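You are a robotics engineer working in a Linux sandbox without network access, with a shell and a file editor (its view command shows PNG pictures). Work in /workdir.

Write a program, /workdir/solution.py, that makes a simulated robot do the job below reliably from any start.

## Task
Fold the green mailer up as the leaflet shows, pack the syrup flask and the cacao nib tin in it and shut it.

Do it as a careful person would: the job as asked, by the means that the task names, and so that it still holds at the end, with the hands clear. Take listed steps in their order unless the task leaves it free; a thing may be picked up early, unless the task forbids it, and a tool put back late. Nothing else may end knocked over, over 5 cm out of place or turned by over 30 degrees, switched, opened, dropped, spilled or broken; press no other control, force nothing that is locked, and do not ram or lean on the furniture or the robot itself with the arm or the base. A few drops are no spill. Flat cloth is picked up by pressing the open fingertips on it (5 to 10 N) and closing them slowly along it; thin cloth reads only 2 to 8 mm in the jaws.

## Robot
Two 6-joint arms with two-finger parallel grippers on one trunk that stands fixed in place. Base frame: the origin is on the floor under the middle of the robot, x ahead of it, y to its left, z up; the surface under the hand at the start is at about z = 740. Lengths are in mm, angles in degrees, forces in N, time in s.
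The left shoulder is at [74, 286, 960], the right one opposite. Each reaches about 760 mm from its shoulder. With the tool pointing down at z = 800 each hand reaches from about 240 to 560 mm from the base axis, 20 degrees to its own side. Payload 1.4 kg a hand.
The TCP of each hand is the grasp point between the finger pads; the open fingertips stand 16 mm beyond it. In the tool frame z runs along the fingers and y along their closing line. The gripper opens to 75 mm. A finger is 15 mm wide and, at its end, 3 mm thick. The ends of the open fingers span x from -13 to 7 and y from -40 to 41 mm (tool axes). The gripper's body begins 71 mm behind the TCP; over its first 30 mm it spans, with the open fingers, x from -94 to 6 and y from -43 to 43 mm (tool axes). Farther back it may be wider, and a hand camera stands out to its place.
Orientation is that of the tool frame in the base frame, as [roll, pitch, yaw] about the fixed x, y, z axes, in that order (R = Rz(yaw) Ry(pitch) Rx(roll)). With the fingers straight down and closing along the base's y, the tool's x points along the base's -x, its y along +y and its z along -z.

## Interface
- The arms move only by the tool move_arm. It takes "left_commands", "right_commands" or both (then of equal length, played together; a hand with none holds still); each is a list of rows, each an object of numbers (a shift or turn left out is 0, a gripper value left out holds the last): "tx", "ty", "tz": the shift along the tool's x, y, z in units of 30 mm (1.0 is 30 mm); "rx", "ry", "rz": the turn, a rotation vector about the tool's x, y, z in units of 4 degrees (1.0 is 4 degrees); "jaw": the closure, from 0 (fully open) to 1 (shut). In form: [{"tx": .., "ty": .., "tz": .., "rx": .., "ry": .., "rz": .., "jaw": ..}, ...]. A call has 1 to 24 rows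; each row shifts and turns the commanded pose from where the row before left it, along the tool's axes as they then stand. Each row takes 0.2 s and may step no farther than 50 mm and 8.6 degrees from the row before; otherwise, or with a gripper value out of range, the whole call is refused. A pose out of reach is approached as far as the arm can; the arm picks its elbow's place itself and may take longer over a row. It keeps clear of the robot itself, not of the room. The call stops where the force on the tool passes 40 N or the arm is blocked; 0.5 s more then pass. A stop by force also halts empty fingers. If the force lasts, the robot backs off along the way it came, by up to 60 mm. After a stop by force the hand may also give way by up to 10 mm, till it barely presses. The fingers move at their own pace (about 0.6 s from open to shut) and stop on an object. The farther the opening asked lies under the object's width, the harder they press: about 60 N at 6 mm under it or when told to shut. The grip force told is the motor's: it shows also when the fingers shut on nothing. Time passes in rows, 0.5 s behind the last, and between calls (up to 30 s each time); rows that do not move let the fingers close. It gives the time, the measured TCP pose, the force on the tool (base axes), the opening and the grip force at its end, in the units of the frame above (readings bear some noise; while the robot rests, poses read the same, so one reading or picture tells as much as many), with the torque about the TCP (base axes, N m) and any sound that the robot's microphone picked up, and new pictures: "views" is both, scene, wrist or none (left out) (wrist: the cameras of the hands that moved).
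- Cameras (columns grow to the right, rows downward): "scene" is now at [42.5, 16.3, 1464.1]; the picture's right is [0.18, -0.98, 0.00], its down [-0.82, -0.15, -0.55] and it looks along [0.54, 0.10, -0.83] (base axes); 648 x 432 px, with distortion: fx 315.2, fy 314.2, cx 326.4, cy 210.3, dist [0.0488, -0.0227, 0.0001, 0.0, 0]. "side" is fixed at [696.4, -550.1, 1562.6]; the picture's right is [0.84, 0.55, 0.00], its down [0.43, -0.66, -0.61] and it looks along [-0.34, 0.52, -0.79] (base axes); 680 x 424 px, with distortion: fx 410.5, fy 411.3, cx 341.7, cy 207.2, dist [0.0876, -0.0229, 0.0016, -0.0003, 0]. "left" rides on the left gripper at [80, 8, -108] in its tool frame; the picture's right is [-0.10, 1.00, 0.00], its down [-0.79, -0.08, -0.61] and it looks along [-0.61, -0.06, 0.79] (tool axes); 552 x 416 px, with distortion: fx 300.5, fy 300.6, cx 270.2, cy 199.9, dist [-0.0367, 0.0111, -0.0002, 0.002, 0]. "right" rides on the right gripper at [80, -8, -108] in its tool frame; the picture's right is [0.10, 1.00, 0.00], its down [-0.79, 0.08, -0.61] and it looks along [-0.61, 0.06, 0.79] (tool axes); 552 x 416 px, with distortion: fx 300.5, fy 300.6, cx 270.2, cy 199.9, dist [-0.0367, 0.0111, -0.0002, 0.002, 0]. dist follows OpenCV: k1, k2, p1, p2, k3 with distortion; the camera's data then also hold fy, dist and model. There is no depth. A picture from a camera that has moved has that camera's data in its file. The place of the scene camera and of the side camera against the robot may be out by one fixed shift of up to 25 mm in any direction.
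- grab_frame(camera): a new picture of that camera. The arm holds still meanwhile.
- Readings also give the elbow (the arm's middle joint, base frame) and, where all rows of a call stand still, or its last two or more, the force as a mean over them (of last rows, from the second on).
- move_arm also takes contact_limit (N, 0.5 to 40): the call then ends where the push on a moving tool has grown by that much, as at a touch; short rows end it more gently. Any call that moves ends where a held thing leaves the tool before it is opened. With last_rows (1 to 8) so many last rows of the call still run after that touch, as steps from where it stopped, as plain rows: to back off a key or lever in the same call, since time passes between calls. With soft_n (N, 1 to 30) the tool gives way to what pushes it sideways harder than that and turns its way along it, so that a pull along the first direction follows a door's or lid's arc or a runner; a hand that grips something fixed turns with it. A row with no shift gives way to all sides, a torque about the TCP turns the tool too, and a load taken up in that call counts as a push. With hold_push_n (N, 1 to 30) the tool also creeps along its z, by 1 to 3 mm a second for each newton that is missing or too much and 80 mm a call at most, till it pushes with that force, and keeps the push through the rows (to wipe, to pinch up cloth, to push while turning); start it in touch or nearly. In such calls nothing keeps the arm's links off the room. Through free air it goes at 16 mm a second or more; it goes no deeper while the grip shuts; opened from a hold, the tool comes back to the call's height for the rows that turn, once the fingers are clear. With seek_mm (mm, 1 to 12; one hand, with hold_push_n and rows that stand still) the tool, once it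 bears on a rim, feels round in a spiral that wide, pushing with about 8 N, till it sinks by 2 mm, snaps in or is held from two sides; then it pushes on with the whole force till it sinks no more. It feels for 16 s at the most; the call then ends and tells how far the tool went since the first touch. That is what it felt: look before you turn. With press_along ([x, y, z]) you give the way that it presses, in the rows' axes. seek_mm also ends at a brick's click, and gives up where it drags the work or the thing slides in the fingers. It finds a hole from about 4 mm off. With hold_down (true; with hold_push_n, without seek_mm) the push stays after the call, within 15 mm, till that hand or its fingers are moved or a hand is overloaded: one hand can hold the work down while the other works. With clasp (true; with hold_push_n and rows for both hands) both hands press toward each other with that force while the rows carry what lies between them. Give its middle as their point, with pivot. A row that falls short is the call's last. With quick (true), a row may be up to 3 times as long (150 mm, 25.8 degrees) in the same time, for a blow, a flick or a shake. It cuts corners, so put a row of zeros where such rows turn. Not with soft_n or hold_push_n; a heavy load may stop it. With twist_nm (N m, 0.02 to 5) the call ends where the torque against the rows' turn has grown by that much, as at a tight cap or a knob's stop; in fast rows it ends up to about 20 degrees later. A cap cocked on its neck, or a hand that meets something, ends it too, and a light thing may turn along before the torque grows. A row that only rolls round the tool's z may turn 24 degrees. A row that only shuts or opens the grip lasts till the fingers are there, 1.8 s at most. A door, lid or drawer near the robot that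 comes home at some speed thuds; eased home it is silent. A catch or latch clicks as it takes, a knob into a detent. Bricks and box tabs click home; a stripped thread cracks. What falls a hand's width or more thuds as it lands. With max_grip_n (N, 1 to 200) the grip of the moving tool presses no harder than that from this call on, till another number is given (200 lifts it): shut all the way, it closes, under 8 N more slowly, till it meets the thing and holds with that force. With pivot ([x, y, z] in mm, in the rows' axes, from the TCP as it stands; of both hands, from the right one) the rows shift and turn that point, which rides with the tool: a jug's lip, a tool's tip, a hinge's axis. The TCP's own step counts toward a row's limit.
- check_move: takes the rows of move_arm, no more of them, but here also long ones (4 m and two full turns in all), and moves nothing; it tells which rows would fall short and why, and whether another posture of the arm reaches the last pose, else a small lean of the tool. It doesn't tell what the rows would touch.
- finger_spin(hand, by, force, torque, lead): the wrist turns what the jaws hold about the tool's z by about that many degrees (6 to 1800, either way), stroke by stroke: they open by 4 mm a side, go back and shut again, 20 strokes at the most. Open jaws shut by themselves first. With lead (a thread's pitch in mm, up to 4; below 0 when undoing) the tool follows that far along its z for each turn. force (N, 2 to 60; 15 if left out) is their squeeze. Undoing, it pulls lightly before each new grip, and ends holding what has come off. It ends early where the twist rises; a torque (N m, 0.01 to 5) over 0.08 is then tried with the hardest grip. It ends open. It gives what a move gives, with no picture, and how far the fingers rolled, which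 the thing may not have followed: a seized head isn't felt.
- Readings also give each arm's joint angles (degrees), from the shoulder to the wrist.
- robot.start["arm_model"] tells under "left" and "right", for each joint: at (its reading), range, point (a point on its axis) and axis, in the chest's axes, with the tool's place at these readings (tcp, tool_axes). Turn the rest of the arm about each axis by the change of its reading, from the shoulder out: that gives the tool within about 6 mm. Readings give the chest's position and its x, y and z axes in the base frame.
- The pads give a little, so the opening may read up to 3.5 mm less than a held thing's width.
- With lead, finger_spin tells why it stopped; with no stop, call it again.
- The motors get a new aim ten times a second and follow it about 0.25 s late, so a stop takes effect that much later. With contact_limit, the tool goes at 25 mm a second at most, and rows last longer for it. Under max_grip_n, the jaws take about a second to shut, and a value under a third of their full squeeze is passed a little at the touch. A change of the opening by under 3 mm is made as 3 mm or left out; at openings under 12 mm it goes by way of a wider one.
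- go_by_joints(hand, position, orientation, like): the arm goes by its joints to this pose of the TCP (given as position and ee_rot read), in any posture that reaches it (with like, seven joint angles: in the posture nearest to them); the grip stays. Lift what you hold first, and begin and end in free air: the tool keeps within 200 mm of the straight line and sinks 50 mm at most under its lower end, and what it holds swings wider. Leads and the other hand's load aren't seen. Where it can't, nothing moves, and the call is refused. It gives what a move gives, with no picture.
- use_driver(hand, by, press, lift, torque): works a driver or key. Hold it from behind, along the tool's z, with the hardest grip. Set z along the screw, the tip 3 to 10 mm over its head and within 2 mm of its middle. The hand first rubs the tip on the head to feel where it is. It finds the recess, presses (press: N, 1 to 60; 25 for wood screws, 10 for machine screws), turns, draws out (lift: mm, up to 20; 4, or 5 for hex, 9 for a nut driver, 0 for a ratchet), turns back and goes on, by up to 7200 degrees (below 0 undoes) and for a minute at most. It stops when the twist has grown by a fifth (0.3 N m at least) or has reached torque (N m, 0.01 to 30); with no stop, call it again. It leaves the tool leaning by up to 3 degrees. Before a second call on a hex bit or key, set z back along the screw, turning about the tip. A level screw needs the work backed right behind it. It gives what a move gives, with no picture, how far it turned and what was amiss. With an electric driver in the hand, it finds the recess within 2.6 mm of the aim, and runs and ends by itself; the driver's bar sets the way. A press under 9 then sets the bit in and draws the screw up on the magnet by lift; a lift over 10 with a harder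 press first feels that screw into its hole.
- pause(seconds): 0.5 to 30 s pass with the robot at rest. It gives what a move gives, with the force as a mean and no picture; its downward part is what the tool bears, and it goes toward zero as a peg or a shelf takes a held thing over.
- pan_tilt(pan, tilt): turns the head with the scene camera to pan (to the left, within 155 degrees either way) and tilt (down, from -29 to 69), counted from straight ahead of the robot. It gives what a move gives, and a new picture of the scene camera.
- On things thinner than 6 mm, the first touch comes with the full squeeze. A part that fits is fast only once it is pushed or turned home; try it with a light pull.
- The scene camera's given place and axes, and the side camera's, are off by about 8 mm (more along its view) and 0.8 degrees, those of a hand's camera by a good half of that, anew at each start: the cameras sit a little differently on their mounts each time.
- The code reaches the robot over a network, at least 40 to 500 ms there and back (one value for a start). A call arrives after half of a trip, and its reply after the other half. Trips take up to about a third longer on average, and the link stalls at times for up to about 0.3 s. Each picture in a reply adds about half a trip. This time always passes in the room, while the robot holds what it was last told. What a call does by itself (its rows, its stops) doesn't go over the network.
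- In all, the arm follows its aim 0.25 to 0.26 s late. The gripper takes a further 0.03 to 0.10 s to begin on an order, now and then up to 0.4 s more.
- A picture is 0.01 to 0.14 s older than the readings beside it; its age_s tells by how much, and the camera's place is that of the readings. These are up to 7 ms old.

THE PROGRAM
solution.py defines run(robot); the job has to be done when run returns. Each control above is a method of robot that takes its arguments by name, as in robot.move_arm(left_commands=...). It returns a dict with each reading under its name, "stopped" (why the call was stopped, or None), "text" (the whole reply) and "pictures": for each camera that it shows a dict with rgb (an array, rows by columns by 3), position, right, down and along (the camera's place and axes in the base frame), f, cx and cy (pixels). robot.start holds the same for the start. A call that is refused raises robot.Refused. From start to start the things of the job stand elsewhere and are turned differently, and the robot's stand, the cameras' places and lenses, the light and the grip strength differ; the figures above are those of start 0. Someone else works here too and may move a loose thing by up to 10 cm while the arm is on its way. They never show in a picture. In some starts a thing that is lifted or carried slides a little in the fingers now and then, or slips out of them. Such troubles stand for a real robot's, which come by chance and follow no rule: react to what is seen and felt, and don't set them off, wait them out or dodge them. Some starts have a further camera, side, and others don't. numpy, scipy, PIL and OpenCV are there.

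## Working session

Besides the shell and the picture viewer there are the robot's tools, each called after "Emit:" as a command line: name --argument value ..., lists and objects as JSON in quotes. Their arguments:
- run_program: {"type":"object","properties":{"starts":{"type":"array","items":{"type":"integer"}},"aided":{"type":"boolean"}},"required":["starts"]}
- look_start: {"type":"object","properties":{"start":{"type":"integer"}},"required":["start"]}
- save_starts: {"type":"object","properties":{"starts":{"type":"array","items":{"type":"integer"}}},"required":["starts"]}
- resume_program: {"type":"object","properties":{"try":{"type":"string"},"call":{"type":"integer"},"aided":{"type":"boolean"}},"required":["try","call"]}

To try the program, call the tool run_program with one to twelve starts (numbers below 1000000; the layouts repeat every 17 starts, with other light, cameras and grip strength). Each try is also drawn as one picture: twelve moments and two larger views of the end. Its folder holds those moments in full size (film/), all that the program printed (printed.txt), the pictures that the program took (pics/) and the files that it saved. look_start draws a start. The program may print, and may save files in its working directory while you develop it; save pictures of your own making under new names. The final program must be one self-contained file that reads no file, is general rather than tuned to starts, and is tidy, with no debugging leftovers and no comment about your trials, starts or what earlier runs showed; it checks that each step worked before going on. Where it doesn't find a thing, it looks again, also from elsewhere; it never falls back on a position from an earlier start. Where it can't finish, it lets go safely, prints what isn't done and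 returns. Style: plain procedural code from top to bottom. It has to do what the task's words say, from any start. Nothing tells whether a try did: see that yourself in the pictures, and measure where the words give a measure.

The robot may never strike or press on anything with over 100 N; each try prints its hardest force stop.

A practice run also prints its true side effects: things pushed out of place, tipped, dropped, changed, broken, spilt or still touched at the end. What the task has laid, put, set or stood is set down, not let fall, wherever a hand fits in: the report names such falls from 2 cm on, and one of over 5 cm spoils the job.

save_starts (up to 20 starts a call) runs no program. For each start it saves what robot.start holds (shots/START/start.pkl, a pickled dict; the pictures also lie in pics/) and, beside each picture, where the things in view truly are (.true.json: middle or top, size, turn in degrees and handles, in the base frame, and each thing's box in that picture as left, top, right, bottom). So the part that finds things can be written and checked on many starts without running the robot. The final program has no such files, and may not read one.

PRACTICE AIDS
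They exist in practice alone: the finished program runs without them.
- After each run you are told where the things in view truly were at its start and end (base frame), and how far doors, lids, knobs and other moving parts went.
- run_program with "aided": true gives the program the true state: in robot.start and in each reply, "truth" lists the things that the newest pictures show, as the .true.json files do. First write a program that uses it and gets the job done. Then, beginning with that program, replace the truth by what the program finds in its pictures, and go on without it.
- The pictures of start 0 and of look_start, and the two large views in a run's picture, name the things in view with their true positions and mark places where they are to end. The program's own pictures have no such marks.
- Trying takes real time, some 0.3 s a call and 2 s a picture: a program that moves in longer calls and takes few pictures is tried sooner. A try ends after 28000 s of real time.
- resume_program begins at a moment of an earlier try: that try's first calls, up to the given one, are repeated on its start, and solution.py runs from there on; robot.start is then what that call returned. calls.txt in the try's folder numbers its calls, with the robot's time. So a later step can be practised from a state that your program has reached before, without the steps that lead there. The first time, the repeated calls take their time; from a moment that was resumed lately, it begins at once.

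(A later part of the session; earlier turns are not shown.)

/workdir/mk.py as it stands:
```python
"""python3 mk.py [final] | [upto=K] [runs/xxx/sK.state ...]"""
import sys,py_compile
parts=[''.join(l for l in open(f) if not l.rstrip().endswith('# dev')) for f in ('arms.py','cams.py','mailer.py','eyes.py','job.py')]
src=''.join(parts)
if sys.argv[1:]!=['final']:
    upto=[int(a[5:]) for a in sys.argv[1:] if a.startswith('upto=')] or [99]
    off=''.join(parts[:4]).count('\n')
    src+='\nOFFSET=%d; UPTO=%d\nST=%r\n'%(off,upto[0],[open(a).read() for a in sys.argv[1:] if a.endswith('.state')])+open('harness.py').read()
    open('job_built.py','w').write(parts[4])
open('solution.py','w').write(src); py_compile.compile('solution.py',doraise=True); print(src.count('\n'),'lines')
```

```bash
cd /workdir && wc -l arms.py cams.py mailer.py eyes.py job.py harness.py mk.py && cat arms.py
```

```text
  325 arms.py
  147 cams.py
   66 mailer.py
  177 eyes.py
  899 job.py
  108 harness.py
   10 mk.py
 1732 total
import re
from collections import namedtuple

import cv2
import numpy as np
from scipy.optimize import least_squares, minimize
from scipy.spatial.transform import Rotation

HANDS = ('left', 'right')
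TABLE = 740.0
CARD = 2.8
S = {}


class Setback(Exception):
    """A step did not go as meant."""


# ---------------------------------------------------------------- geometry

def vec(*a):
    return np.array(a, float)


def norm(v):
    return float(np.linalg.norm(v))


def unit(v):
    return np.asarray(v, float) / norm(v)


def rv(v):
    return cv2.Rodrigues(np.radians(np.asarray(v, float)))[0]


def rlog(R):
    return Rotation.from_matrix(R).as_rotvec(degrees=True)


def rot(axis, angle):
    a = np.radians(np.asarray(angle, float))
    i, j = (axis + 1) % 3, (axis + 2) % 3
    R = np.zeros(a.shape + (3, 3))
    R[..., axis, axis] = 1
    R[..., i, i] = R[..., j, j] = np.cos(a)
    R[..., j, i] = np.sin(a)
    R[..., i, j] = -np.sin(a)
    return R


def frame(z, x):
    z = unit(z)
    x = unit(np.asarray(x, float) - z * (z @ x))
    return np.column_stack([x, np.cross(z, x), z])


def compose(a, b):
    return a[0] + a[1] @ b[0], a[1] @ b[1]


def invert(a):
    return -a[1].T @ a[0], a[1].T


def blend(a, b, f):
    return a[0] + (b[0] - a[0]) * f, a[1] @ rv(rlog(a[1].T @ b[1]) * f)


# ---------------------------------------------------------------- arms

DOWN = frame([0, 0, -1], vec(-1, 0, 0))
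TIP = vec(44, 0, 182.3)
LIMITS = np.array([[-148, 173], [-88, 118], [2, 175], [-88, 88], [2, 178], [-118, 118]], float)
STIFFNESS = vec(80, 80, 80, 10, 10, 10)
# place and turn of a working point of the hand, the force and moment (N, N mm) that it exerts there,
# and that point from the fingertips
Spot = namedtuple('Spot', 'p R push point')
# joint offsets, sag per N m, shift of the arm's foot, shift and turn of its camera
ARM_MEAN = vec(0, 0, 0, 0, 0, 0, 0, .05, .3, .7, .5, 0, 0, 0, 0, 0, 0, 0, 0, 0, 0)
ARM_SPREAD = vec(1, 1, 2, 3, 3, 3, .01, .15, .3, .8, .8, .01, 7, 4, 3, 5, 5, 5, .4, .4, .4)


def side(hand):
    return 1 if hand == 'left' else -1


def other(hand):
    return 'right' if hand == 'left' else 'left'


def spot(pose, push=(0, 0, 0), point=(0, 0, 0), twist=(0, 0, 0)):
    return Spot(vec(*pose[0]), pose[1], vec(*push, *twist), vec(*point))


def chain(hand, q):
    """Fingertip poses, joint places and joint axes for rows of joint angles."""
    s = side(hand)
    q = np.atleast_2d(q)
    links = [[60, 300 * s, 960], [20, 0, 0], [0, 0, 264], [-60, 0, 245], [0, 0, -74], [0, 0, 0]]
    signs = vec(-s, 1, 1, 1, s, s)
    angles = (q - [0, 0, 0, 180, 90, 0]) * signs
    p, R, places, axes = np.zeros((len(q), 3)), np.tile(np.eye(3), (len(q), 1, 1)), [], []
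    for k, axis in enumerate((2, 1, 1, 1, 0, 2)):
        p = p + R @ vec(*links[k])
        R = R @ rot(axis, angles[:, k])
        places.append(p)
        axes.append(R[:, :, axis] * signs[k])
    R = R @ DOWN
    return p + R @ TIP, R, np.stack(places, 1), np.stack(axes, 1)


def ik(hand, pose):
    """Joint angles for a fingertip pose, and their margin to the limits."""
    s = side(hand)
    w = pose[0] - pose[1] @ TIP - [60, s * 300, 960]
    heading = np.degrees(np.arctan2(w[1], w[0]))
    M = rot(2, -heading) @ pose[1] @ DOWN.T
    pitch = np.arctan2(M[0, 2], M[2, 2])
    swing = np.degrees(np.arcsin(np.clip(-M[1, 2], -1, 1)))
    roll = np.degrees(np.arctan2(M[1, 0], M[1, 1]))
    r, z = np.hypot(w[0], w[1]) - 20 + 74 * np.sin(pitch), w[2] + 74 * np.cos(pitch)
    fore, d = np.hypot(60, 245), np.hypot(r, z)
    bend = np.arccos(np.clip((d * d - 264 ** 2 - fore ** 2) / (528 * fore), -1, 1))
    upper = np.degrees(np.arctan2(r, z) - np.arctan2(fore * np.sin(bend), 264 + fore * np.cos(bend)))
    elbow = np.degrees(bend + np.arctan2(60, 245))
    q = vec(-s * heading, upper, elbow, np.degrees(pitch) + 180 - upper - elbow, 90 + s * swing, s * roll)
    return q, min((q - LIMITS[:, 0]).min(), (LIMITS[:, 1] - q).min(), (264 + fore - d) / 2)


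def true_poses(hand, q, x):
    """Where the fingertips really are at the joint readings q, given the arm's errors x."""
    _, R, O, A = chain(hand, q)
    load = np.zeros((len(O), 6))
    masses = [(1.2, (O[:, 1] + O[:, 2]) / 2, 2), (1.0, (O[:, 2] + O[:, 3]) / 2, 3),
              (.45, .3 * O[:, 3] + .7 * O[:, 4], 4), (1.1, O[:, 4] + R @ vec(5, 0, 55), 6)]
    for mass, place, k in masses:
        load[:, :k] += (np.cross(place[:, None] - O, [0, 0, -.00981 * mass]) * A).sum(-1)[:, :k]
    p, R, _, _ = chain(hand, q + x[:6] + x[6:12] * load)
    return p + x[12:15], R


def corrected(hand, pose, bend=0):
    """The true pose at a pose as read; bend is a further turn of the joints."""
    q = ik(hand, pose)[0]
    p0, R0, _, _ = chain(hand, q)
    p, R = true_poses(hand, q + bend, S['arm'][hand])
    return pose[0] + p[0] - p0[0], R[0] @ R0[0].T @ pose[1]


def commanded(hand, goal):
    """What to command so that the soft arm gets to a spot and pushes there as the spot says."""
    pose = goal.p - goal.R @ goal.point, goal.R
    guess = pose[0], rv(rlog(pose[1]))
    for _ in range(4):
        p, R = corrected(hand, guess)
        guess = guess[0] + pose[0] - p, guess[1] @ rv(rlog(R.T @ pose[1]))
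    q = ik(hand, guess)[0]
    p0, R0, O, A = chain(hand, q)
    torque = ((np.cross(goal.p - O[0], goal.push[:3]) + goal.push[3:]) * A[0]).sum(1) / 1000
    p, R, _, _ = chain(hand, q + torque * (np.degrees(1 / STIFFNESS) + S['arm'][hand][6:12]))
    return guess[0] + p[0] - p0[0], R[0] @ R0[0].T @ guess[1]


def reading(hand, reply=None):
    reply = reply or S['reply']
    R = Rotation.from_euler('xyz', reply[hand + '_ee_rot'], degrees=True).as_matrix()
    return vec(*reply[hand + '_position']) + 16 * R[:, 2], R


def tip(hand):
    """The true pose of the fingertips, with what the load bends beyond the motors."""
    pose = reading(hand)
    torque = STIFFNESS * np.radians(ik(hand, pose)[0] - ik(hand, S['command'][hand])[0])
    return corrected(hand, pose, torque * S['arm'][hand][6:12])


def here(hand):
    """The spot where the hand's working point is."""
    p, R = tip(hand)
    point = S['aim'][hand].point
    return Spot(p + R @ point, R, np.zeros(6), point)


def opening(hand):
    return S['reply'][hand + '_opening']


def rest_at_reading(hand):
    S['command'][hand], S['adrift'][hand] = reading(hand), True
    S['aim'][hand] = here(hand)


def reseat(hand):
    """Rows only add to the last command; where that is in doubt, give it anew as a whole pose, in free air."""
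    (p, R), (q, Q) = S['command'][hand], reading(hand)
    if S['adrift'][hand] or norm(p - q) > 7 or norm(rlog(R.T @ Q)) > 2:
        try:
            S['reply'] = S['robot'].go_by_joints(
                hand=hand, position=(p - 16 * R[:, 2]).tolist(), like=list(S['reply'][hand + '_joint angles']),
                orientation=Rotation.from_matrix(R).as_euler('xyz', degrees=True).tolist())
            S['adrift'][hand] = False
        except S['robot'].Refused:
            rest_at_reading(hand)


def begin(robot):
    S.update(robot=robot, reply=robot.start, command={}, adrift={}, moved=(), clicks=0)
    S['arm'] = {h: ARM_MEAN.copy() for h in HANDS}
    S['aim'] = {h: Spot(None, None, None, np.zeros(3)) for h in HANDS}
    for h in HANDS:
        rest_at_reading(h)


def between(a, b, f):
    return Spot(*blend(a, b, f), a.push + (b.push - a.push) * f, a.point + (b.point - a.point) * f)


def row_between(a, b):
    (p, R), (q, Q) = a, b
    step = np.r_[R.T @ (q - 16 * Q[:, 2] - p + 16 * R[:, 2]) / 30, rlog(R.T @ Q) / 4]
    return dict(zip(('tx', 'ty', 'tz', 'rx', 'ry', 'rz'), step.tolist()))


def play(spots, jaws, options):
    """One call of the arms: a row for each spot."""
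    poses = {h: [S['command'][h]] + [commanded(h, goal) for goal in path] for h, path in spots.items()}
    rows = {h + '_commands': [dict(row_between(a, b), **jaw) for a, b, jaw in zip(way, way[1:], jaws[h])]
            for h, way in poses.items()}
    try:
        S['reply'] = reply = S['robot'].move_arm(**rows, **options)
    except S['robot'].Refused as refusal:
        raise Setback(str(refusal))
    S['moved'] = list(spots)
    S['clicks'] += str(reply.get('heard')).count('click')
    short = re.search(r'(left|right) hand out of reach.*?row (\d+).*?short by ([\d.]+) mm', reply['text'])
    if reply['stopped']:
        for h in HANDS:
            rest_at_reading(h)
        raise Setback(reply['stopped'])
    for h, way in poses.items():
        k = int(short[2]) if short else len(spots[h])
        S['command'][h], S['aim'][h] = way[k], spots[h][k - 1]
        if short and h == short[1]:
            share = min(1, float(short[3]) / (norm(way[k][0] - way[k - 1][0]) + .1))
            S['command'][h], S['adrift'][h] = blend(way[k], way[k - 1], share), True
    if short and (k < len(spots[h]) - 1 or float(short[3]) > 8):
        raise Setback('a place is out of reach')


def move(paths, step=35.0, gap=None, gradual=False, rest=0, **options):
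    """Take one hand or both through lists of spots, in step, and set the fingers' gap on the way."""
    paths = {h: [S['aim'][h]] + (path if isinstance(path, list) else [path]) for h, path in paths.items()}
    spots = {h: [] for h in paths}
    for k in range(1, max(map(len, paths.values()))):
        legs, n = {h: (path + path[-1:] * k)[k - 1:k + 1] for h, path in paths.items()}, 1
        for h, (a, b) in legs.items():
            c, d = commanded(h, a), commanded(h, b)
            n = max(n, norm(b.p - a.p) / step, norm(d[0] - c[0]) / max(step, 15), norm(rlog(c[1].T @ d[1])) / 7)
        for h, (a, b) in legs.items():
            spots[h] += [between(a, b, f) for f in np.linspace(0, 1, int(np.ceil(n)) + 1)[1:]]
    count, jaws = max(map(len, spots.values())), {}
    for h, path in spots.items():
        path += path[-1:] * rest
        shares = np.minimum(1, np.arange(1, len(path) + 1) / (count if gradual else 1))
        jaws[h] = [{} if gap is None else {'jaw': float(np.clip(1 - (gap * f + opening(h) * (1 - f)) / 75, 0, 1))}
                   for f in shares]
    for k in range(0, count + rest, 24):
        play(*({h: rows[k:k + 24] for h, rows in table.items()} for table in (spots, jaws)), options)


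def go(hand, *path, **options):
    move({hand: list(path)}, **options)


def go_both(path_of, **options):
    move({h: path_of(h) for h in HANDS}, **options)


def shifted(goal, by):
    return goal._replace(p=goal.p + by)


def slack(goal):
    return goal._replace(push=np.zeros(6))


def lag(hand, goal, mask=(1, 1, 1)):
    """What the hand lacks of a spot along those of the mailer's axes that the mask names."""
    return S['box'][1] @ (S['box'][1].T @ (goal.p - here(hand).p) * mask)


def make_up(hands, tolerance=3, tries=3, mask=(1, 1, 1)):
    """Shift the commands by what the hands still lack of their aims; gives the shifts."""
    goals, bias = {h: S['aim'][h] for h in hands}, {h: np.zeros(3) for h in hands}
    for _ in range(tries):
        lags = {h: lag(h, goals[h], mask) for h in hands}
        if max(map(norm, lags.values())) < tolerance:
            break
        if max(map(norm, lags.values())) > 30:
            raise Setback('something is in the way')
        bias = {h: bias[h] + lags[h] for h in hands}
        move({h: shifted(goals[h], bias[h]) for h in hands})
    return bias


def near(hand, *path, tolerance=3, tries=3, mask=(1, 1, 1), **options):
    """Go along a path and make up for the lag at its end; gives the shift that this took."""
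    go(hand, *path, **options)
    return make_up([hand], tolerance, tries, mask)[hand]


def track(hand, *path, **options):
    """Go leg by leg, shifting the command by the lag of the legs before."""
    bias = np.zeros(3)
    for goal in path:
        go(hand, shifted(goal, bias), **options)
        bias = np.clip(bias + .8 * lag(hand, goal), -30, 30)


def swing(hand, goal):
    """A way to a spot along which the joints turn evenly."""
    a, b = (ik(hand, (g.p - g.R @ g.point, g.R))[0] for g in (S['aim'][hand], goal))
    legs = int(abs(a - b).max() / 25) + 1
    return [spot(pose) for pose in zip(*chain(hand, np.linspace(a, b, legs + 1))[:2])][1:-1] + [goal]
```

```bash
cd /workdir && sed -n 1,330p job.py
```

```text
# ---------------------------------------------------------------- looking

# how far ahead the folding needs the table; a blank that lies farther out shows more of it to be free
ROOM = 612


def parking(hand, wide=False):
    """Where a hand hides nothing of the mailer, or with wide nothing of the table."""
    return spot((vec(230, 500 * side(hand), 950) if wide else vec(290, 340 * side(hand), 935), DOWN))


def parked(hand, wide=False):
    return norm(S['aim'][hand].p - parking(hand, wide).p) < 1


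def park(*hands, wide=False):
    away = [h for h in hands if not parked(h, wide)]
    if away:
        move({h: parking(h, wide) for h in away})
    for h in hands:
        reseat(h)


def scene_view():
    view = view_of(S['robot'].grab_frame(camera='scene')['pictures']['scene'], S['eye'])
    return view._replace(known=view.known * S['plain'])


def wrist_view(hand):
    picture = S['robot'].grab_frame(camera=hand)['pictures'][hand]
    return view_of(picture, compose(tip(hand), mount(hand, S['arm'][hand])))


def set_place(place):
    S['place'], S['box'] = vec(*place), box_frame(place)


def view_from(hand, x, y):
    go(hand, spot((vec(x, y * side(hand), 950), DOWN)))
    view = wrist_view(hand)
    park(hand, wide=True)
    return view


def survey(*free, scan=()):
    """Find the mailer anew, with the angles of the named creases: from the head, else from a free hand."""
    for hand in [None, None] + list(HANDS) * all(map(parked, HANDS)):
        view = view_from(hand, 280, 110) if hand else scene_view()
        if S['packed']:
            cv2.fillConvexPoly(view.known, np.int32(block(view, vec(130, 76, 46), S['place'])), 0)
        fits = [fit_mailer(view, S['place'], S['folds'], free, scan)]
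        if fits[0][2] > .05:
            guess = search_mailer(view, S['place'], S['folds'], range(-40, 41, 8))
            fits.append(fit_mailer(view, guess, S['folds'], free, scan))
        place, folds, amiss = min(fits, key=lambda fit: fit[2])
        if amiss < .2:
            set_place(place)
            S['folds'] = folds
            return folds
    raise Setback('the mailer is not seen as expected')


def find_blank():
    """Turn the head till the flat blank is in view; gives the picture and the blank's rough place."""
    for pan, tilt in ((0, 62), (25, 62), (-25, 62), (0, 45)):
        picture = S['robot'].pan_tilt(pan=pan, tilt=tilt)['pictures']['scene']
        view = view_of(picture, camera_pose(picture))
        guess = search_mailer(view, vec(370, 0, -90), {}, range(-180, 180, 8))
        place, _, amiss = fit_mailer(view, search_mailer(view, guess, {}, range(-6, 7, 3)), {})
        if amiss < .15 and drawn(view, place, {}, (0, 0, *view.green.shape[::-1])).sum() > 3000:
            return picture, place
    raise Setback('the mailer is not found')


def measure_arms():
    """Learn the errors of both arms and of the cameras from views of the flat blank."""
    park(*HANDS, wide=True)
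    picture, guess = find_blank()
    blank, views, tips = box_frame(guess), {h: [] for h in HANDS}, {h: [] for h in HANDS}
    set_place((np.clip(guess[0], 350, 385), guess[1] / 3, -90))
    for h in HANDS:
        s = side(h)
        for x, y, z, turn, gap in ((110, 0, 95, (-80, 42, 0), 75), (90, -10, 90, (-40, 25, 0), 0),
                                   (40, -10, 110, (0, 10, 0), 75), (130, -10, 70, (0, 35, 12), 0),
                                   (10, -20, 80, (45, 25, 0), 0), (50, 30, 80, (90, 20, 10), 0),
                                   (0, 20, 100, (90, 15, 25), 0), (90, 0, 70, (100, 0, 0), 0)):
            go(h, at((-s * x, y, z), ori(h, *turn)), gap=gap, rest=1, views='wrist')
            tips[h] += fingertips(h, S['reply'])
            fit = fit_flat(S['reply']['pictures'][h], compose(invert(blank), compose(tip(h), mount(h, S['arm'][h]))))
            if fit:
                views[h].append(dict(fit, q=ik(h, reading(h))[0]))
        park(h, wide=True)
    last, place = find_blank()
    if min(len(v) for v in views.values()) < 5 or norm(place - guess) > 3:
        return False
    calibrate(views, tips, S['robot'].start['pictures'], guess, vec(20, 20, 2))
    set_place(S['place'])
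    S['aim'] = {h: spot(corrected(h, S['command'][h])) for h in HANDS}
    fit = fit_flat(last, compose(invert(blank), camera_pose(last)), 2)
    if not fit:
        return False
    S['eye'] = compose(S['box'], fit['pose'])
    view = view_of(last, S['eye'])
    own = cv2.dilate(drawn(view, S['place'], {}, (0, 0, *view.green.shape[::-1])), np.ones((9, 9), np.uint8))
    S['plain'] = np.float32(cv2.dilate(np.uint8((view.green > .4) & (own < .1)), np.ones((5, 5), np.uint8)) == 0)
    S['limit'] = max(ROOM, (OUTLINE @ S['box'][1][0, :2]).max() + S['place'][0] + 8)
    return True


def locate(name):
    """An item's place on the table: from the head, else from the hands."""
    park(*HANDS, wide=True)
    place = find_item(scene_view(), name)
    for h in HANDS:
        for x, y in ((280, 480), (420, 450), (400, 270), (280, 250)):
            if place is None:
                place = find_item(view_from(h, x, y), name)
    if place is None:
        raise Setback('the ' + name + ' is not found')
    return place


# ---------------------------------------------------------------- making room

def from_shoulder(hand, p):
    return vec(p[0] - 60, p[1] - 300 * side(hand))


def stretched(hand, p, push=(0, 0, 0)):
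    """Fingers down on a point, leaning toward their shoulder as far as the reach needs."""
    way = from_shoulder(hand, p)
    lean = np.clip((norm(way) - 380) / 4.5, 0, 45)
    return spot((p, rot(2, np.degrees(np.arctan2(way[1], way[0])) - 90) @ ori(hand, 70, 15, lean)), push)


def drag(ways, pull):
    """Press shut fingers on a thing and slide it over the table along lists of points."""
    move({h: swing(h, stretched(h, way[0] + [0, 0, 100])) for h, way in ways.items()}, gap=0)
    move({h: stretched(h, way[0] + [0, 0, 15]) for h, way in ways.items()})
    move({h: [stretched(h, way[0]), stretched(h, way[0], (0, 0, -7))] for h, way in ways.items()}, step=10)
    if all(abs(here(h).p[2] - way[0][2]) < 9 for h, way in ways.items()):
        move({h: [stretched(h, p, vec(0, 0, -7) + pull * (q - o) / (norm(q - o) + 1))
                  for p, o, q in zip(way, way[:1] + way, way[1:] + way[-1:])] for h, way in ways.items()}, step=18)
        make_up(ways, 7, 2, (1, 1, 0))
    move({h: [stretched(h, here(h).p + [0, 0, z]) for z in (4, 110)] for h in ways})


def hand_for(place):
    return 'left' if place[1] > S['place'][1] else 'right'


def slide_item(name, place):
    """Slide an item to its hand's side of the table, clear of the mailer and within easy reach."""
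    hand = hand_for(place)
    start = vec(*place[:2], TABLE + ITEMS[name][2])
    goal = vec(np.clip(place[0], 330, 440), side(hand) * np.clip(side(hand) * place[1], 425, 500), start[2])
    while abs(local((goal, DOWN))[0][0]) < 325 and abs(goal[1]) < 560:
        goal[1] += 10 * side(hand)
    drag({hand: list(np.linspace(start, goal, 4))}, 2.5)


def clear_item(name):
    for _ in range(4):
        place = locate(name)
        if abs(place[1]) > (390 if place[0] < 480 else 315) and norm(from_shoulder(hand_for(place), place)) < 450:
            return True
        slide_item(name, place)


def straighten(goal, leeway):
    """Slide the mailer by its side walls, which still lie flat, to a place before the robot."""
    for k in range(4):
        park(*HANDS)
        survey()
        if (abs(S['place'] - goal) < leeway).all() and (k or not S['why']):
            return True
        frames = [box_frame(p) for p in np.linspace(S['place'], goal, 4)]
        drag({h: [p + R @ vec(-side(h) * 150, 0, CARD) for p, R in frames] for h in HANDS}, 3.4)


# ---------------------------------------------------------------- front and back wall

FOLD_X, FOLD_YAW = 380, -44


def pad(hand, lean, roll=0, yaw=0):
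    """A finger's flat side toward the mailer's middle, the hand leaning out to its own side."""
    s = side(hand)
    return rot(2, s * yaw) @ rot(1, -s * lean) @ rot(0, roll) @ ori(hand)


def finger(R, way, gap, x=0):
    """The tip of the finger that lies toward a direction."""
    return x, np.sign(R[:, 1] @ vec(*way)) * gap / 2, 0


def tilted(point, y, yaw, angle):
    """The mailer's pose when it is tipped back about its line y, whose middle is at a point."""
    R = rot(2, yaw) @ rot(0, -angle)
    return vec(*point) - R @ vec(0, y, 0), R


def pinches(hand, goal, **options):
    go(hand, goal, gap=0, rest=3, max_grip_n=200, **options)
    return .8 < opening(hand) < 5


def pinch(hand, goal, **options):
    if not pinches(hand, goal, **options):
        raise Setback('the ' + hand + ' hand missed the card')


def scoop(hand):
    """Get a fingertip under the flat side wall: lift its edge by friction, which leaves it ajar, then slide in."""
    s = -side(hand)

    def edge(lean, x, z, inward=0, up=0):
        R = pad(hand, lean, 5, 10)
        return at((s * x, -5, z), R, (-s * inward, 0, up), finger(R, (s, 0, -.5), 40, 5))

    go(hand, edge(12, 245, 110), edge(12, 244, 20), gap=40)
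    go(hand, edge(12, 243, -2, 0, -2.5), step=5)
    z = local(here(hand))[0][2]
    go(hand, edge(12, 236, z, 2, -2.5), edge(12, 236, z, 3.5, -2.5), edge(12, 236, z, 3), edge(12, 235, z + 16, 3, 1),
       step=4)
    go(hand, edge(12, 235, z + 16), edge(12, 250, z + 18), edge(30, 246, z + 10), edge(30, 244, z + 1, 0, -2.5),
       step=12)
    go(hand, edge(30, 236, z + 1, 3.5, -2.5), edge(55, 235, z + 2, 3.5, -2), edge(55, 221, z + 2, 2.5, -1), step=5)
    if abs(local(here(hand))[0][0]) > 228:
        raise Setback('the ' + hand + ' finger did not get under the side wall')
    go(hand, edge(55, 215, z + 2, 2.5, -1))


def lift_blank():
    """The right hand takes the blank by a side wall and stands it up, and the left takes its front wall."""
    def weight(z, push=0):
        return at((0, 0, z), ori('left', 90, 25), (0, 0, -push))

    def lining(share):
        return panel('right lining', {'right wall': 9 - 4 * share, 'right top': 9 - 9 * share,
                                      'right lining': 9 - 9 * share})

    go('left', weight(110), weight(40), gap=66)
    go('left', weight(8), weight(5, 14), step=20)
    scoop('right')
    aslant = rot(2, max(-30, -115 - S['place'][2])) @ ori('right', 0, 90)
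    edge = compose(S['box'], compose(lining(0), (vec(206, 10, CARD / 2), aslant)))
    go('right', spot(edge, point=finger(edge[1], (0, 0, -1), 40)), step=10)
    pinch('right', spot(edge), step=7)
    grip = compose(invert(compose(S['box'], lining(0))), tip('right'))
    start, yaw = compose(S['box'], (vec(0, 297.3, 0), DOWN))[0], S['place'][2]
    poses = [tilted(start + (vec(545, 0, TABLE) - start) * f, 297.3, yaw + (-100 - yaw) * f, angle)
             for angle, f in ((8, 0), (16, 0), (24, .2), (32, .5), (40, .8), (48, 1))]
    sagged = compose(poses[-1], (vec(0, 0, -9), np.eye(3)))
    go('left', weight(8), weight(150), wall_spot(sagged, -100, 10), gap=75)
    S['box'] = poses[-1]  # dev
    go('right', *[spot(compose(compose(pose, lining(min(1, .3 * k))), grip)) for k, pose in enumerate(poses, 1)],
       step=25)
    for depth in (17, 12, 7, 2):
        go('left', wall_spot(sagged, depth, 10), step=20, gap=75)
        if pinches('left', wall_spot(poses[-1], depth, 10), step=3):
            break
    else:
        raise Setback('the left hand missed the front wall')
    held = S['aim']['right']
    go('right', held, gap=40, rest=2)
    go('right', shifted(held, -70 * held.R[:, 2]), spot((vec(280, -380, 940), DOWN)))


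def wall_spot(pose, depth, lean):
    """Where the left hand pinches the front wall, with its tips so far past the wall's crease."""
    return spot(compose(pose, (vec(-35, depth - 56.5, CARD / 2), rot(0, 90) @ ori('left', 90, lean))))


def about(held, line, push, moment):
    """The same grip, pressing a crease (a point of it and its direction) on the table and bending it."""
    return spot((line[0], held.R), (0, 0, -push), held.R.T @ (line[0] - held.p), -moment * line[1])


def fold_back_wall():
    """With the lid on the table, the base is tipped over it, well past upright as the card springs back."""
    def hang(angle, push=0, moment=0, x=FOLD_X, y=0, z=0, yaw=FOLD_YAW):
        pose = tilted((x, y, TABLE + z), 56.5, yaw, angle)
        S['box'] = pose; S['folds'] = {'back': angle - np.degrees(np.arcsin(z / 241))}  # dev
        return about(wall_spot(pose, 10, 10), (pose[0] + pose[1] @ [-35, 56.5, 0], pose[1][:, 0]), push, moment)

    go('left', hang(55, 1, 100, 370, 8, 150, -96), hang(62, 1, 150, 375, 0, 100, -70), hang(70, 2, 200, z=55),
       step=25)
    go('left', hang(80, 3, 300, z=20), hang(90, 9, 380), hang(136, 12, 570), step=15)
    go('left', hang(90, 7, 240), hang(56, 1), step=15)
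    go('left', hang(56), gap=10, rest=1)


def fold_front_wall():
    """The hand takes the front wall short of its crease, lays the base down and bends the wall over it."""
    def bend(point, yaw, tilt, angle, push, moment):
        pose = tilted(point, -56.5, yaw, tilt)
        S['box'] = pose; S['folds'] = {'back': 55, 'front': angle - tilt}  # dev
        held = wall_spot(compose(pose, panel('front', {'front': angle - tilt})), -32, 25)
        return about(held, (point + pose[1] @ [-35, 0, CARD / 2], pose[1][:, 0]), push, moment)

    def crease(tilt):
        p, R = tilted((FOLD_X, 0, TABLE), 56.5, FOLD_YAW, tilt)
        return p - 56.5 * R[:, 1]

    held = wall_spot(tilted((FOLD_X, 0, TABLE), 56.5, FOLD_YAW, 56), -32, 25)
    go('left', held, step=15)
    pinch('left', held)
    low = vec(FOLD_X - 12, 0, TABLE)
    go('left', bend(crease(35) + [6, 0, 0], FOLD_YAW, 35, 66, 1, 130),
       bend((crease(12) + low) / 2 + [6, 0, 12], FOLD_YAW, 12, 76, 2, 260), bend(low, FOLD_YAW, 0, 85, 6, 360),
       step=20)
    go('left', bend(low, FOLD_YAW, 0, 136, 9, 570), step=15)
    go('left', bend(low, FOLD_YAW, 0, 90, 4, 240), bend(low, FOLD_YAW, 0, 80, 2, 170),
       bend(vec(319, 0, TABLE), -90, 0, 80, 2, 170), step=20)
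    held = slack(S['aim']['left'])
    go('left', held, gap=75, rest=2)
    go('left', shifted(held, [0, 0, 70]))


def raise_end_walls():
    if not straighten((min(360, S['limit'] - 303), 0, -85), (14, 25, 5)):
        return False
    lift_blank()
    fold_back_wall()
    fold_front_wall()
    set_place((368, 5, -90))
    S['folds'] = {'front': 71, 'back': 56}
```

```bash
cd /workdir && sed -n 330,640p job.py
```

```text
    S['folds'] = {'front': 71, 'back': 56}
    park(*HANDS)
    folds = survey('front', 'back')
    return folds['front'] > 52 and folds['back'] > 42


# ---------------------------------------------------------------- ears and side walls

ENDS = {'back': 1, 'front': -1}


def holder(hand, z, push=0):
    """Two fingertips on the base, near the hand's own side."""
    x, out, back = (46, 18, 12) if hand == 'left' else (38, 12, 18)
    s, R = side(hand), ori(hand, 0, out, back)
    return at((-s * (x + z * out / 150), -3 - z * back / 110, z), R, (0, 0, -push), finger(R, (-s, 0, -.5), 30))


def hold(hand):
    go(hand, holder(hand, 150), holder(hand, 40), gap=30)
    go(hand, holder(hand, 8), holder(hand, 3, 18), step=15)
    if local(here(hand))[0][2] > 16:
        raise Setback('the ' + hand + ' hand did not get down to the base')


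def unhold(hand):
    go(hand, holder(hand, 8), holder(hand, 150))


def sweep_ear(hand, end):
    """Shut fingers push an ear in from outside and nearly flat against its wall, so that it stays square."""
    s, t, name = -side(hand), ENDS[end], f'{hand} {end} ear'
    R = rot(2, -s * 14) @ ori(hand, -66, 43) if t > 0 else rot(2, s * 6) @ ori(hand, -82, 43)
    wall, ear = S['folds'][end], S['folds'].get(name, 0)

    def on_ear(angle, push):
        folds = {name: angle, end: np.interp(angle, [0, 20, 50, 115], [wall + 5, wall / 2 + 46, wall / 2 + 50, 60])}
        if ear > 45:
            folds[end] = 60
        S['folds'].update(folds)  # dev
        return at(on(name, folds, (s * 124, t * 83, -3)), R, push * panel(name, folds)[1][:, 2])

    if ear > 45:
        go(hand, at((s * 170, t * 40, 80), R), at((s * 125, t * 45, 42), R), gap=0)
        go(hand, on_ear(80, 1), step=12)
    else:
        go(hand, at((s * 190, t * 60, 90), R), at((s * 185, t * 95, 60), R), at((s * 165, t * 103, 27), R),
           at((s * 126, t * 103, 27), R), gap=0)
        go(hand, on_ear(0, 1), on_ear(20, 2.4), on_ear(45, 2.4), on_ear(70, 2.4), on_ear(95, 2.3), step=12)
    near(hand, on_ear(115, 2.2), on_ear(140, 2), on_ear(162, 2), step=12, mask=(1, 1, 0), tolerance=5, tries=1)
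    go(hand, on_ear(125, 1), on_ear(90, 0), at((s * 140, t * 40, 45), R), at((s * 200, t * 20, 80), R), step=20)
    S['folds'].update({name: 80, end: 55})


def fold_ears(hand):
    ears = [f'{hand} {end} ear' for end in ENDS]
    survey(*ENDS, scan=ears)
    hold(other(hand))
    for _ in range(3):
        for end, ear in zip(ENDS, ears):
            if S['folds'][ear] < 70:
                sweep_ear(hand, end)
        folds = survey(*ENDS, scan=ears)
        if min(folds[ear] for ear in ears) >= 70:
            break
    unhold(other(hand))
    park(*HANDS)
    return min(folds[ear] for ear in ears) > 62


def on_door(hand, angle, r, lean, push):
    """The lower fingertip under a side wall that stands at an angle."""
    s, c, n = -side(hand), np.cos(np.radians(angle)), np.sin(np.radians(angle))
    R = rot(0, angle / 10) @ pad(hand, lean)
    S['folds'][hand + ' wall'] = angle  # dev
    return at((s * (93.2 + r * c + 1.4 * n), -5, 1.4 + r * n - 1.4 * c), R, (-s * push * n, 0, push * c),
              finger(R, (s, 0, -.5), 75, 5))


def raise_door(hand, *further):
    """Swing a side wall up while its lining is still straight."""
    if S['folds'].get(hand + ' wall', 0) < 20:
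        scoop(hand)
    else:
        go(hand, at((-side(hand) * 260, -14, 110), pad(hand, 45)), wrapping(hand, 66, 245, 30, gap=20), gap=20)
    go(hand, on_door(hand, 20, 85, 60, 1), step=12, gap=75, gradual=True)
    near(hand, on_door(hand, 35, 72, 60, 2), *(on_door(hand, *k) for k in further), step=12, mask=(1, 0, 0),
         tolerance=4, tries=1)


def crease_right_wall():
    """Bend the right wall far over, so that it stands high enough to clear the ears when the end walls rise."""
    survey(*ENDS, scan=['right wall'])
    hold('left')
    raise_door('right', (60, 64, 55, 2.5), (90, 62, 40, 2.5), (122, 62, 35, 3.8))
    go('right', *(on_door('right', *k) for k in ((90, 64, 40, 2), (60, 68, 50, 0), (45, 76, 55, 0), (45, 175, 55, 0))),
       step=20)
    S['folds'].update({'right wall': 62, 'back': 46, 'front': 55})
    unhold('left')
    park(*HANDS)
    return survey(*ENDS, 'right front ear', 'right back ear', scan=['right wall'])['right wall'] > 52


def draw_wall(end):
    """The edge of a finger presses on a left ear's top and draws it inward, which lifts its wall."""
    t, R = ENDS[end], ori('left', -90, 47)
    y = np.clip(abs(on('left ' + end + ' ear', S['folds'], (-138, t * 111, 0))[1]), 46, 64)

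    def on_top(y, z, down=0, inward=0):
        return at((-74, t * y, z), R, (0, -t * inward, -down), finger(R, (0, t, 0), 24, -5))

    go('left', on_top(y, 100), gap=24)
    go('left', on_top(y, 78), on_top(y, 70, 4), step=8)
    S['folds'][end] = 80  # dev
    go('left', on_top(42, 68, 5, .5), on_top(26, 66, 5, .5), step=8)
    S['folds'][end] = 68
    go('left', *(shifted(here('left'), [0, 0, z]) for z in (8, 34)), step=12)


def rail(hand, x, z, down=0, inward=0, y=0, yaw=-90, roll=0):
    """The slanted edges of the fingers laid level across a side of the mailer."""
    s = -side(hand)
    return at((s * x, y, z), rot(0, roll) @ ori(hand, yaw, 47), (-s * inward, 0, -down), (-5, 0, 0))


def lift_rails():
    x, y, z = local(here('left'))[0]
    go('left', rail('left', -x, z + 3, 2, y=y), step=6)
    go('left', rail('left', -x, 100, y=y), rail('left', 120, 125, yaw=-60), step=20)


def stand_end_walls():
    """Both left fingers press on the tops of the left ears and close till both end walls are nearly upright:
    any farther, and a lining lands on them; less far, and it lands on the ears. The lower finger raises its wall
    the more, so a roll of the hand evens them out."""
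    go('left', rail('left', 120, 125, yaw=-60), rail('left', 72, 98, y=S['rail']), gap=75)
    bias = near('left', rail('left', 72, 82, y=S['rail']), tolerance=1.5, tries=2, mask=(0, 1, 0))
    go('left', *(shifted(rail('left', 72, z, down, y=S['rail']), bias) for z, down in ((74, 0), (68, 8))), step=6)
    S['folds'].update(front=82, back=80)
    gap, y, rise = 46, S['rail'] - 4, 0
    for _ in range(7):
        z, down = np.interp(gap, [19, 50], [58, 66]), np.interp(gap, [19, 50], [17, 12])
        goal = rail('left', 72, z, down, 1.5, y - .8 * rise, roll=np.clip(-57 * rise / (gap + 6), -12, 12))
        go('left', shifted(goal, bias), step=1.5, gap=gap, gradual=True, rest=1)
        folds = survey(scan=ENDS)
        back, front = (folds[end] - S['upright'] for end in ENDS)
        if max(abs(back), abs(front)) < 1.8 or back < -18 or front < -13:
            break
        gap = np.clip(gap + max(-13, .95 * (front + back)), 16, 50)
        rise = np.clip(rise + .6 * (front - back), -7, 7)
    if max(abs(back), abs(front)) > 2.7:
        lift_rails()
        S['rail'] = np.clip(S['rail'] + np.clip(.5 * (front - back), -4, 4), -3, 11)
        raise Setback('the end walls do not stand upright')


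def wrapping(hand, lean, x, z, inward=0, down=0, gap=58):
    s, R = -side(hand), rot(0, 20) @ pad(hand, lean)
    return at((s * x, -14, z), R, (-s * inward, 0, -down), finger(R, (s, 0, -.5), gap))


def astride(hand, z, down=0, x=90):
    return at((-side(hand) * x, -8, z), rot(0, 19) @ pad(hand, 0), (0, 0, -down))


def wall_names(hand):
    return [hand + part for part in (' wall', ' top', ' lining')]


def rolled(hand):
    """A side wall stays upright only with its tabs in their slots."""
    survey(scan=wall_names(hand))
    if S['folds'][hand + ' wall'] > 80:
        S['folds'].update(dict.fromkeys(wall_names(hand), 90))
    return S['folds'][hand + ' wall'] > 80


def wrap(hand):
    """One finger stands the side wall up while the other rolls its lining over the ears; then they squeeze it."""
    G = lambda *f: S['folds'].update(zip(wall_names(hand), f), **{hand + ' front ear': 90, hand + ' back ear': 90})  # dev
    G(85, 0, 0)  # dev
    go(hand, wrapping(hand, 66, 170, 40), wrapping(hand, 62, 125, 50, 1), step=15, gap=58, gradual=True)
    G(90, 45, 10)  # dev
    near(hand, wrapping(hand, 52, 99, 54, 2.5, 1.5), step=12, mask=(1, 0, 1))
    G(90, 97, 25)  # dev
    go(hand, wrapping(hand, 25, 98, 56, 2, 3), wrapping(hand, 0, 98, 55, 0, 4), step=12)
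    if local(here(hand))[0][2] > 64:
        S['upright'] -= 1
        raise Setback('the ' + hand + ' lining has caught on an end wall')
    G(90, 90, 68)  # dev
    go(hand, wrapping(hand, 0, 97, 35, 0, 4, 46), wrapping(hand, 0, 96, 13, 0, 3, 35), step=6, gap=35, gradual=True)
    near(hand, wrapping(hand, 0, 96, 13, 0, 1, 35), mask=(0, 1, 1), tries=2)
    held = slack(shifted(S['aim'][hand], 5 * side(hand) * S['box'][1][:, 0]))._replace(point=np.zeros(3))
    S['folds'].update(dict.fromkeys(wall_names(hand) + [hand + ' front ear', hand + ' back ear'], 90))
    go(hand, held, gap=0, gradual=True, step=4, max_grip_n=200, rest=4)


def clear_of_wall(hand):
    return at((-side(hand) * 150, -10, 130), ori(hand, -30, 35))


def sink_tabs(hand):
    """Squeezed, the tabs are over their slots: the fingers press down and ease off till the lining slides."""
    held = S['aim'][hand]
    for _ in range(2):
        if opening(hand) > 10.5:
            go(hand, held, gap=0, rest=6)
    if opening(hand) > 13:
        go(hand, held, gap=50, rest=2)
        raise Setback('the ' + hand + ' wall does not close')
    held = held._replace(push=vec(0, 0, -21, 0, 0, 0))
    go(hand, held, step=8)
    for grip in (13, 9, 6):
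        go(hand, held, gap=0, max_grip_n=grip, rest=4)
    go(hand, astride(hand, 15), gap=30, max_grip_n=200, rest=2)
    go(hand, astride(hand, 110), clear_of_wall(hand))


def seat_wall(hand):
    """Press on a rolled wall's top, which clicks its tabs home."""
    def on_top(z, down=0):
        return rail(hand, 66, z, down, y=-3, yaw=-86)

    go(hand, clear_of_wall(hand), on_top(100), gap=0)
    go(hand, on_top(78), on_top(72, 24), step=8, rest=1)
    go(hand, on_top(76), on_top(100), clear_of_wall(hand))


def roll_wall(hand):
    """Roll a side wall over and lock it, till both its tabs have clicked."""
    clicks, stays = S['clicks'], False
    for _ in range(3):
        if stays:
            go(hand, astride(hand, 110), astride(hand, 13), gap=36)
            go(hand, astride(hand, 13), gap=0, max_grip_n=200, rest=4)
        else:
            go(hand, wrapping(hand, 55, 250, 110, gap=20), wrapping(hand, 66, 235, 32, gap=20), gap=20)
            wrap(hand)
        sink_tabs(hand)
        stays = rolled(hand)
        if stays:
            seat_wall(hand)
            if S['clicks'] >= clicks + 2:
                break
    return stays


def close_right_wall():
    survey('left front ear', 'left back ear', scan=[*ENDS, *wall_names('right')])
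    if S['folds']['right wall'] > 80:
        seat_wall('right')
        park('right')
        return rolled('right')
    if min(S['folds'][f'left {end} ear'] for end in ENDS) < 66:
        fold_ears('left')
    low = [end for end in ENDS if S['folds'][end] < 62]
    if low:
        hold('right')
        go('left', rail('left', 120, 125, yaw=-60))
        for end in low:
            draw_wall(end)
        unhold('right')
        go('right', wrapping('right', 20, 130, 175), wrapping('right', 45, 215, 165))
        survey(scan=ENDS)
    stand_end_walls()
    done = roll_wall('right')
    go('left', rail('left', 72, 62, 6, 2), rail('left', 56, 64, 4, 2), step=6)
    go('left', rail('left', 60, 100), rail('left', 150, 130, yaw=-40))
    park(*HANDS)
    return done


def close_left_wall():
    survey(*ENDS, 'left front ear', 'left back ear', scan=wall_names('left'))
    if S['folds']['left wall'] > 80:
        seat_wall('left')
        park('left')
        return rolled('left')
    go('right', astride('right', 120), astride('right', 36), gap=44)
    go('right', astride('right', 36), gap=0, max_grip_n=200, rest=3)
    go('right', astride('right', 36, 12))
    for _ in range(3):
        if S['folds']['left wall'] > 28:
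            break
        raise_door('left', (60, 64, 60, 2.5), (85, 60, 58, 2.5))
        go('left', *(on_door('left', *k) for k in ((60, 66, 58, 1), (40, 76, 60, 0), (35, 175, 60, 0))), step=20)
        survey(scan=['left wall'])
    done = S['folds']['left wall'] > 28 and roll_wall('left')
    go('right', astride('right', 36), gap=44, rest=2)
    go('right', astride('right', 125))
    park(*HANDS)
    if done:
        S['folds'].update(dict.fromkeys([*ENDS, *wall_names('left')], 90))
    return done


# ---------------------------------------------------------------- packing

def in_mailer(name):
    """Whether an item's colour shows inside the mailer."""
    view = scene_view()
    inside = np.zeros(view.green.shape, np.uint8)
    cv2.fillConvexPoly(inside, np.int32(block(view, vec(165, 105, 50), S['place'])), 1)
    seen = cv2.findNonZero(cv2.morphologyEx(item_mask(view, name) & inside, cv2.MORPH_OPEN, np.ones((2, 2), np.uint8)))
    return seen is not None and len(seen) > .1 * cv2.contourArea(block(view, ITEMS[name], S['place']))


def pick(name):
    """Take an item across its width; gives the hand."""
    place = locate(name)
    hand = hand_for(place)
```

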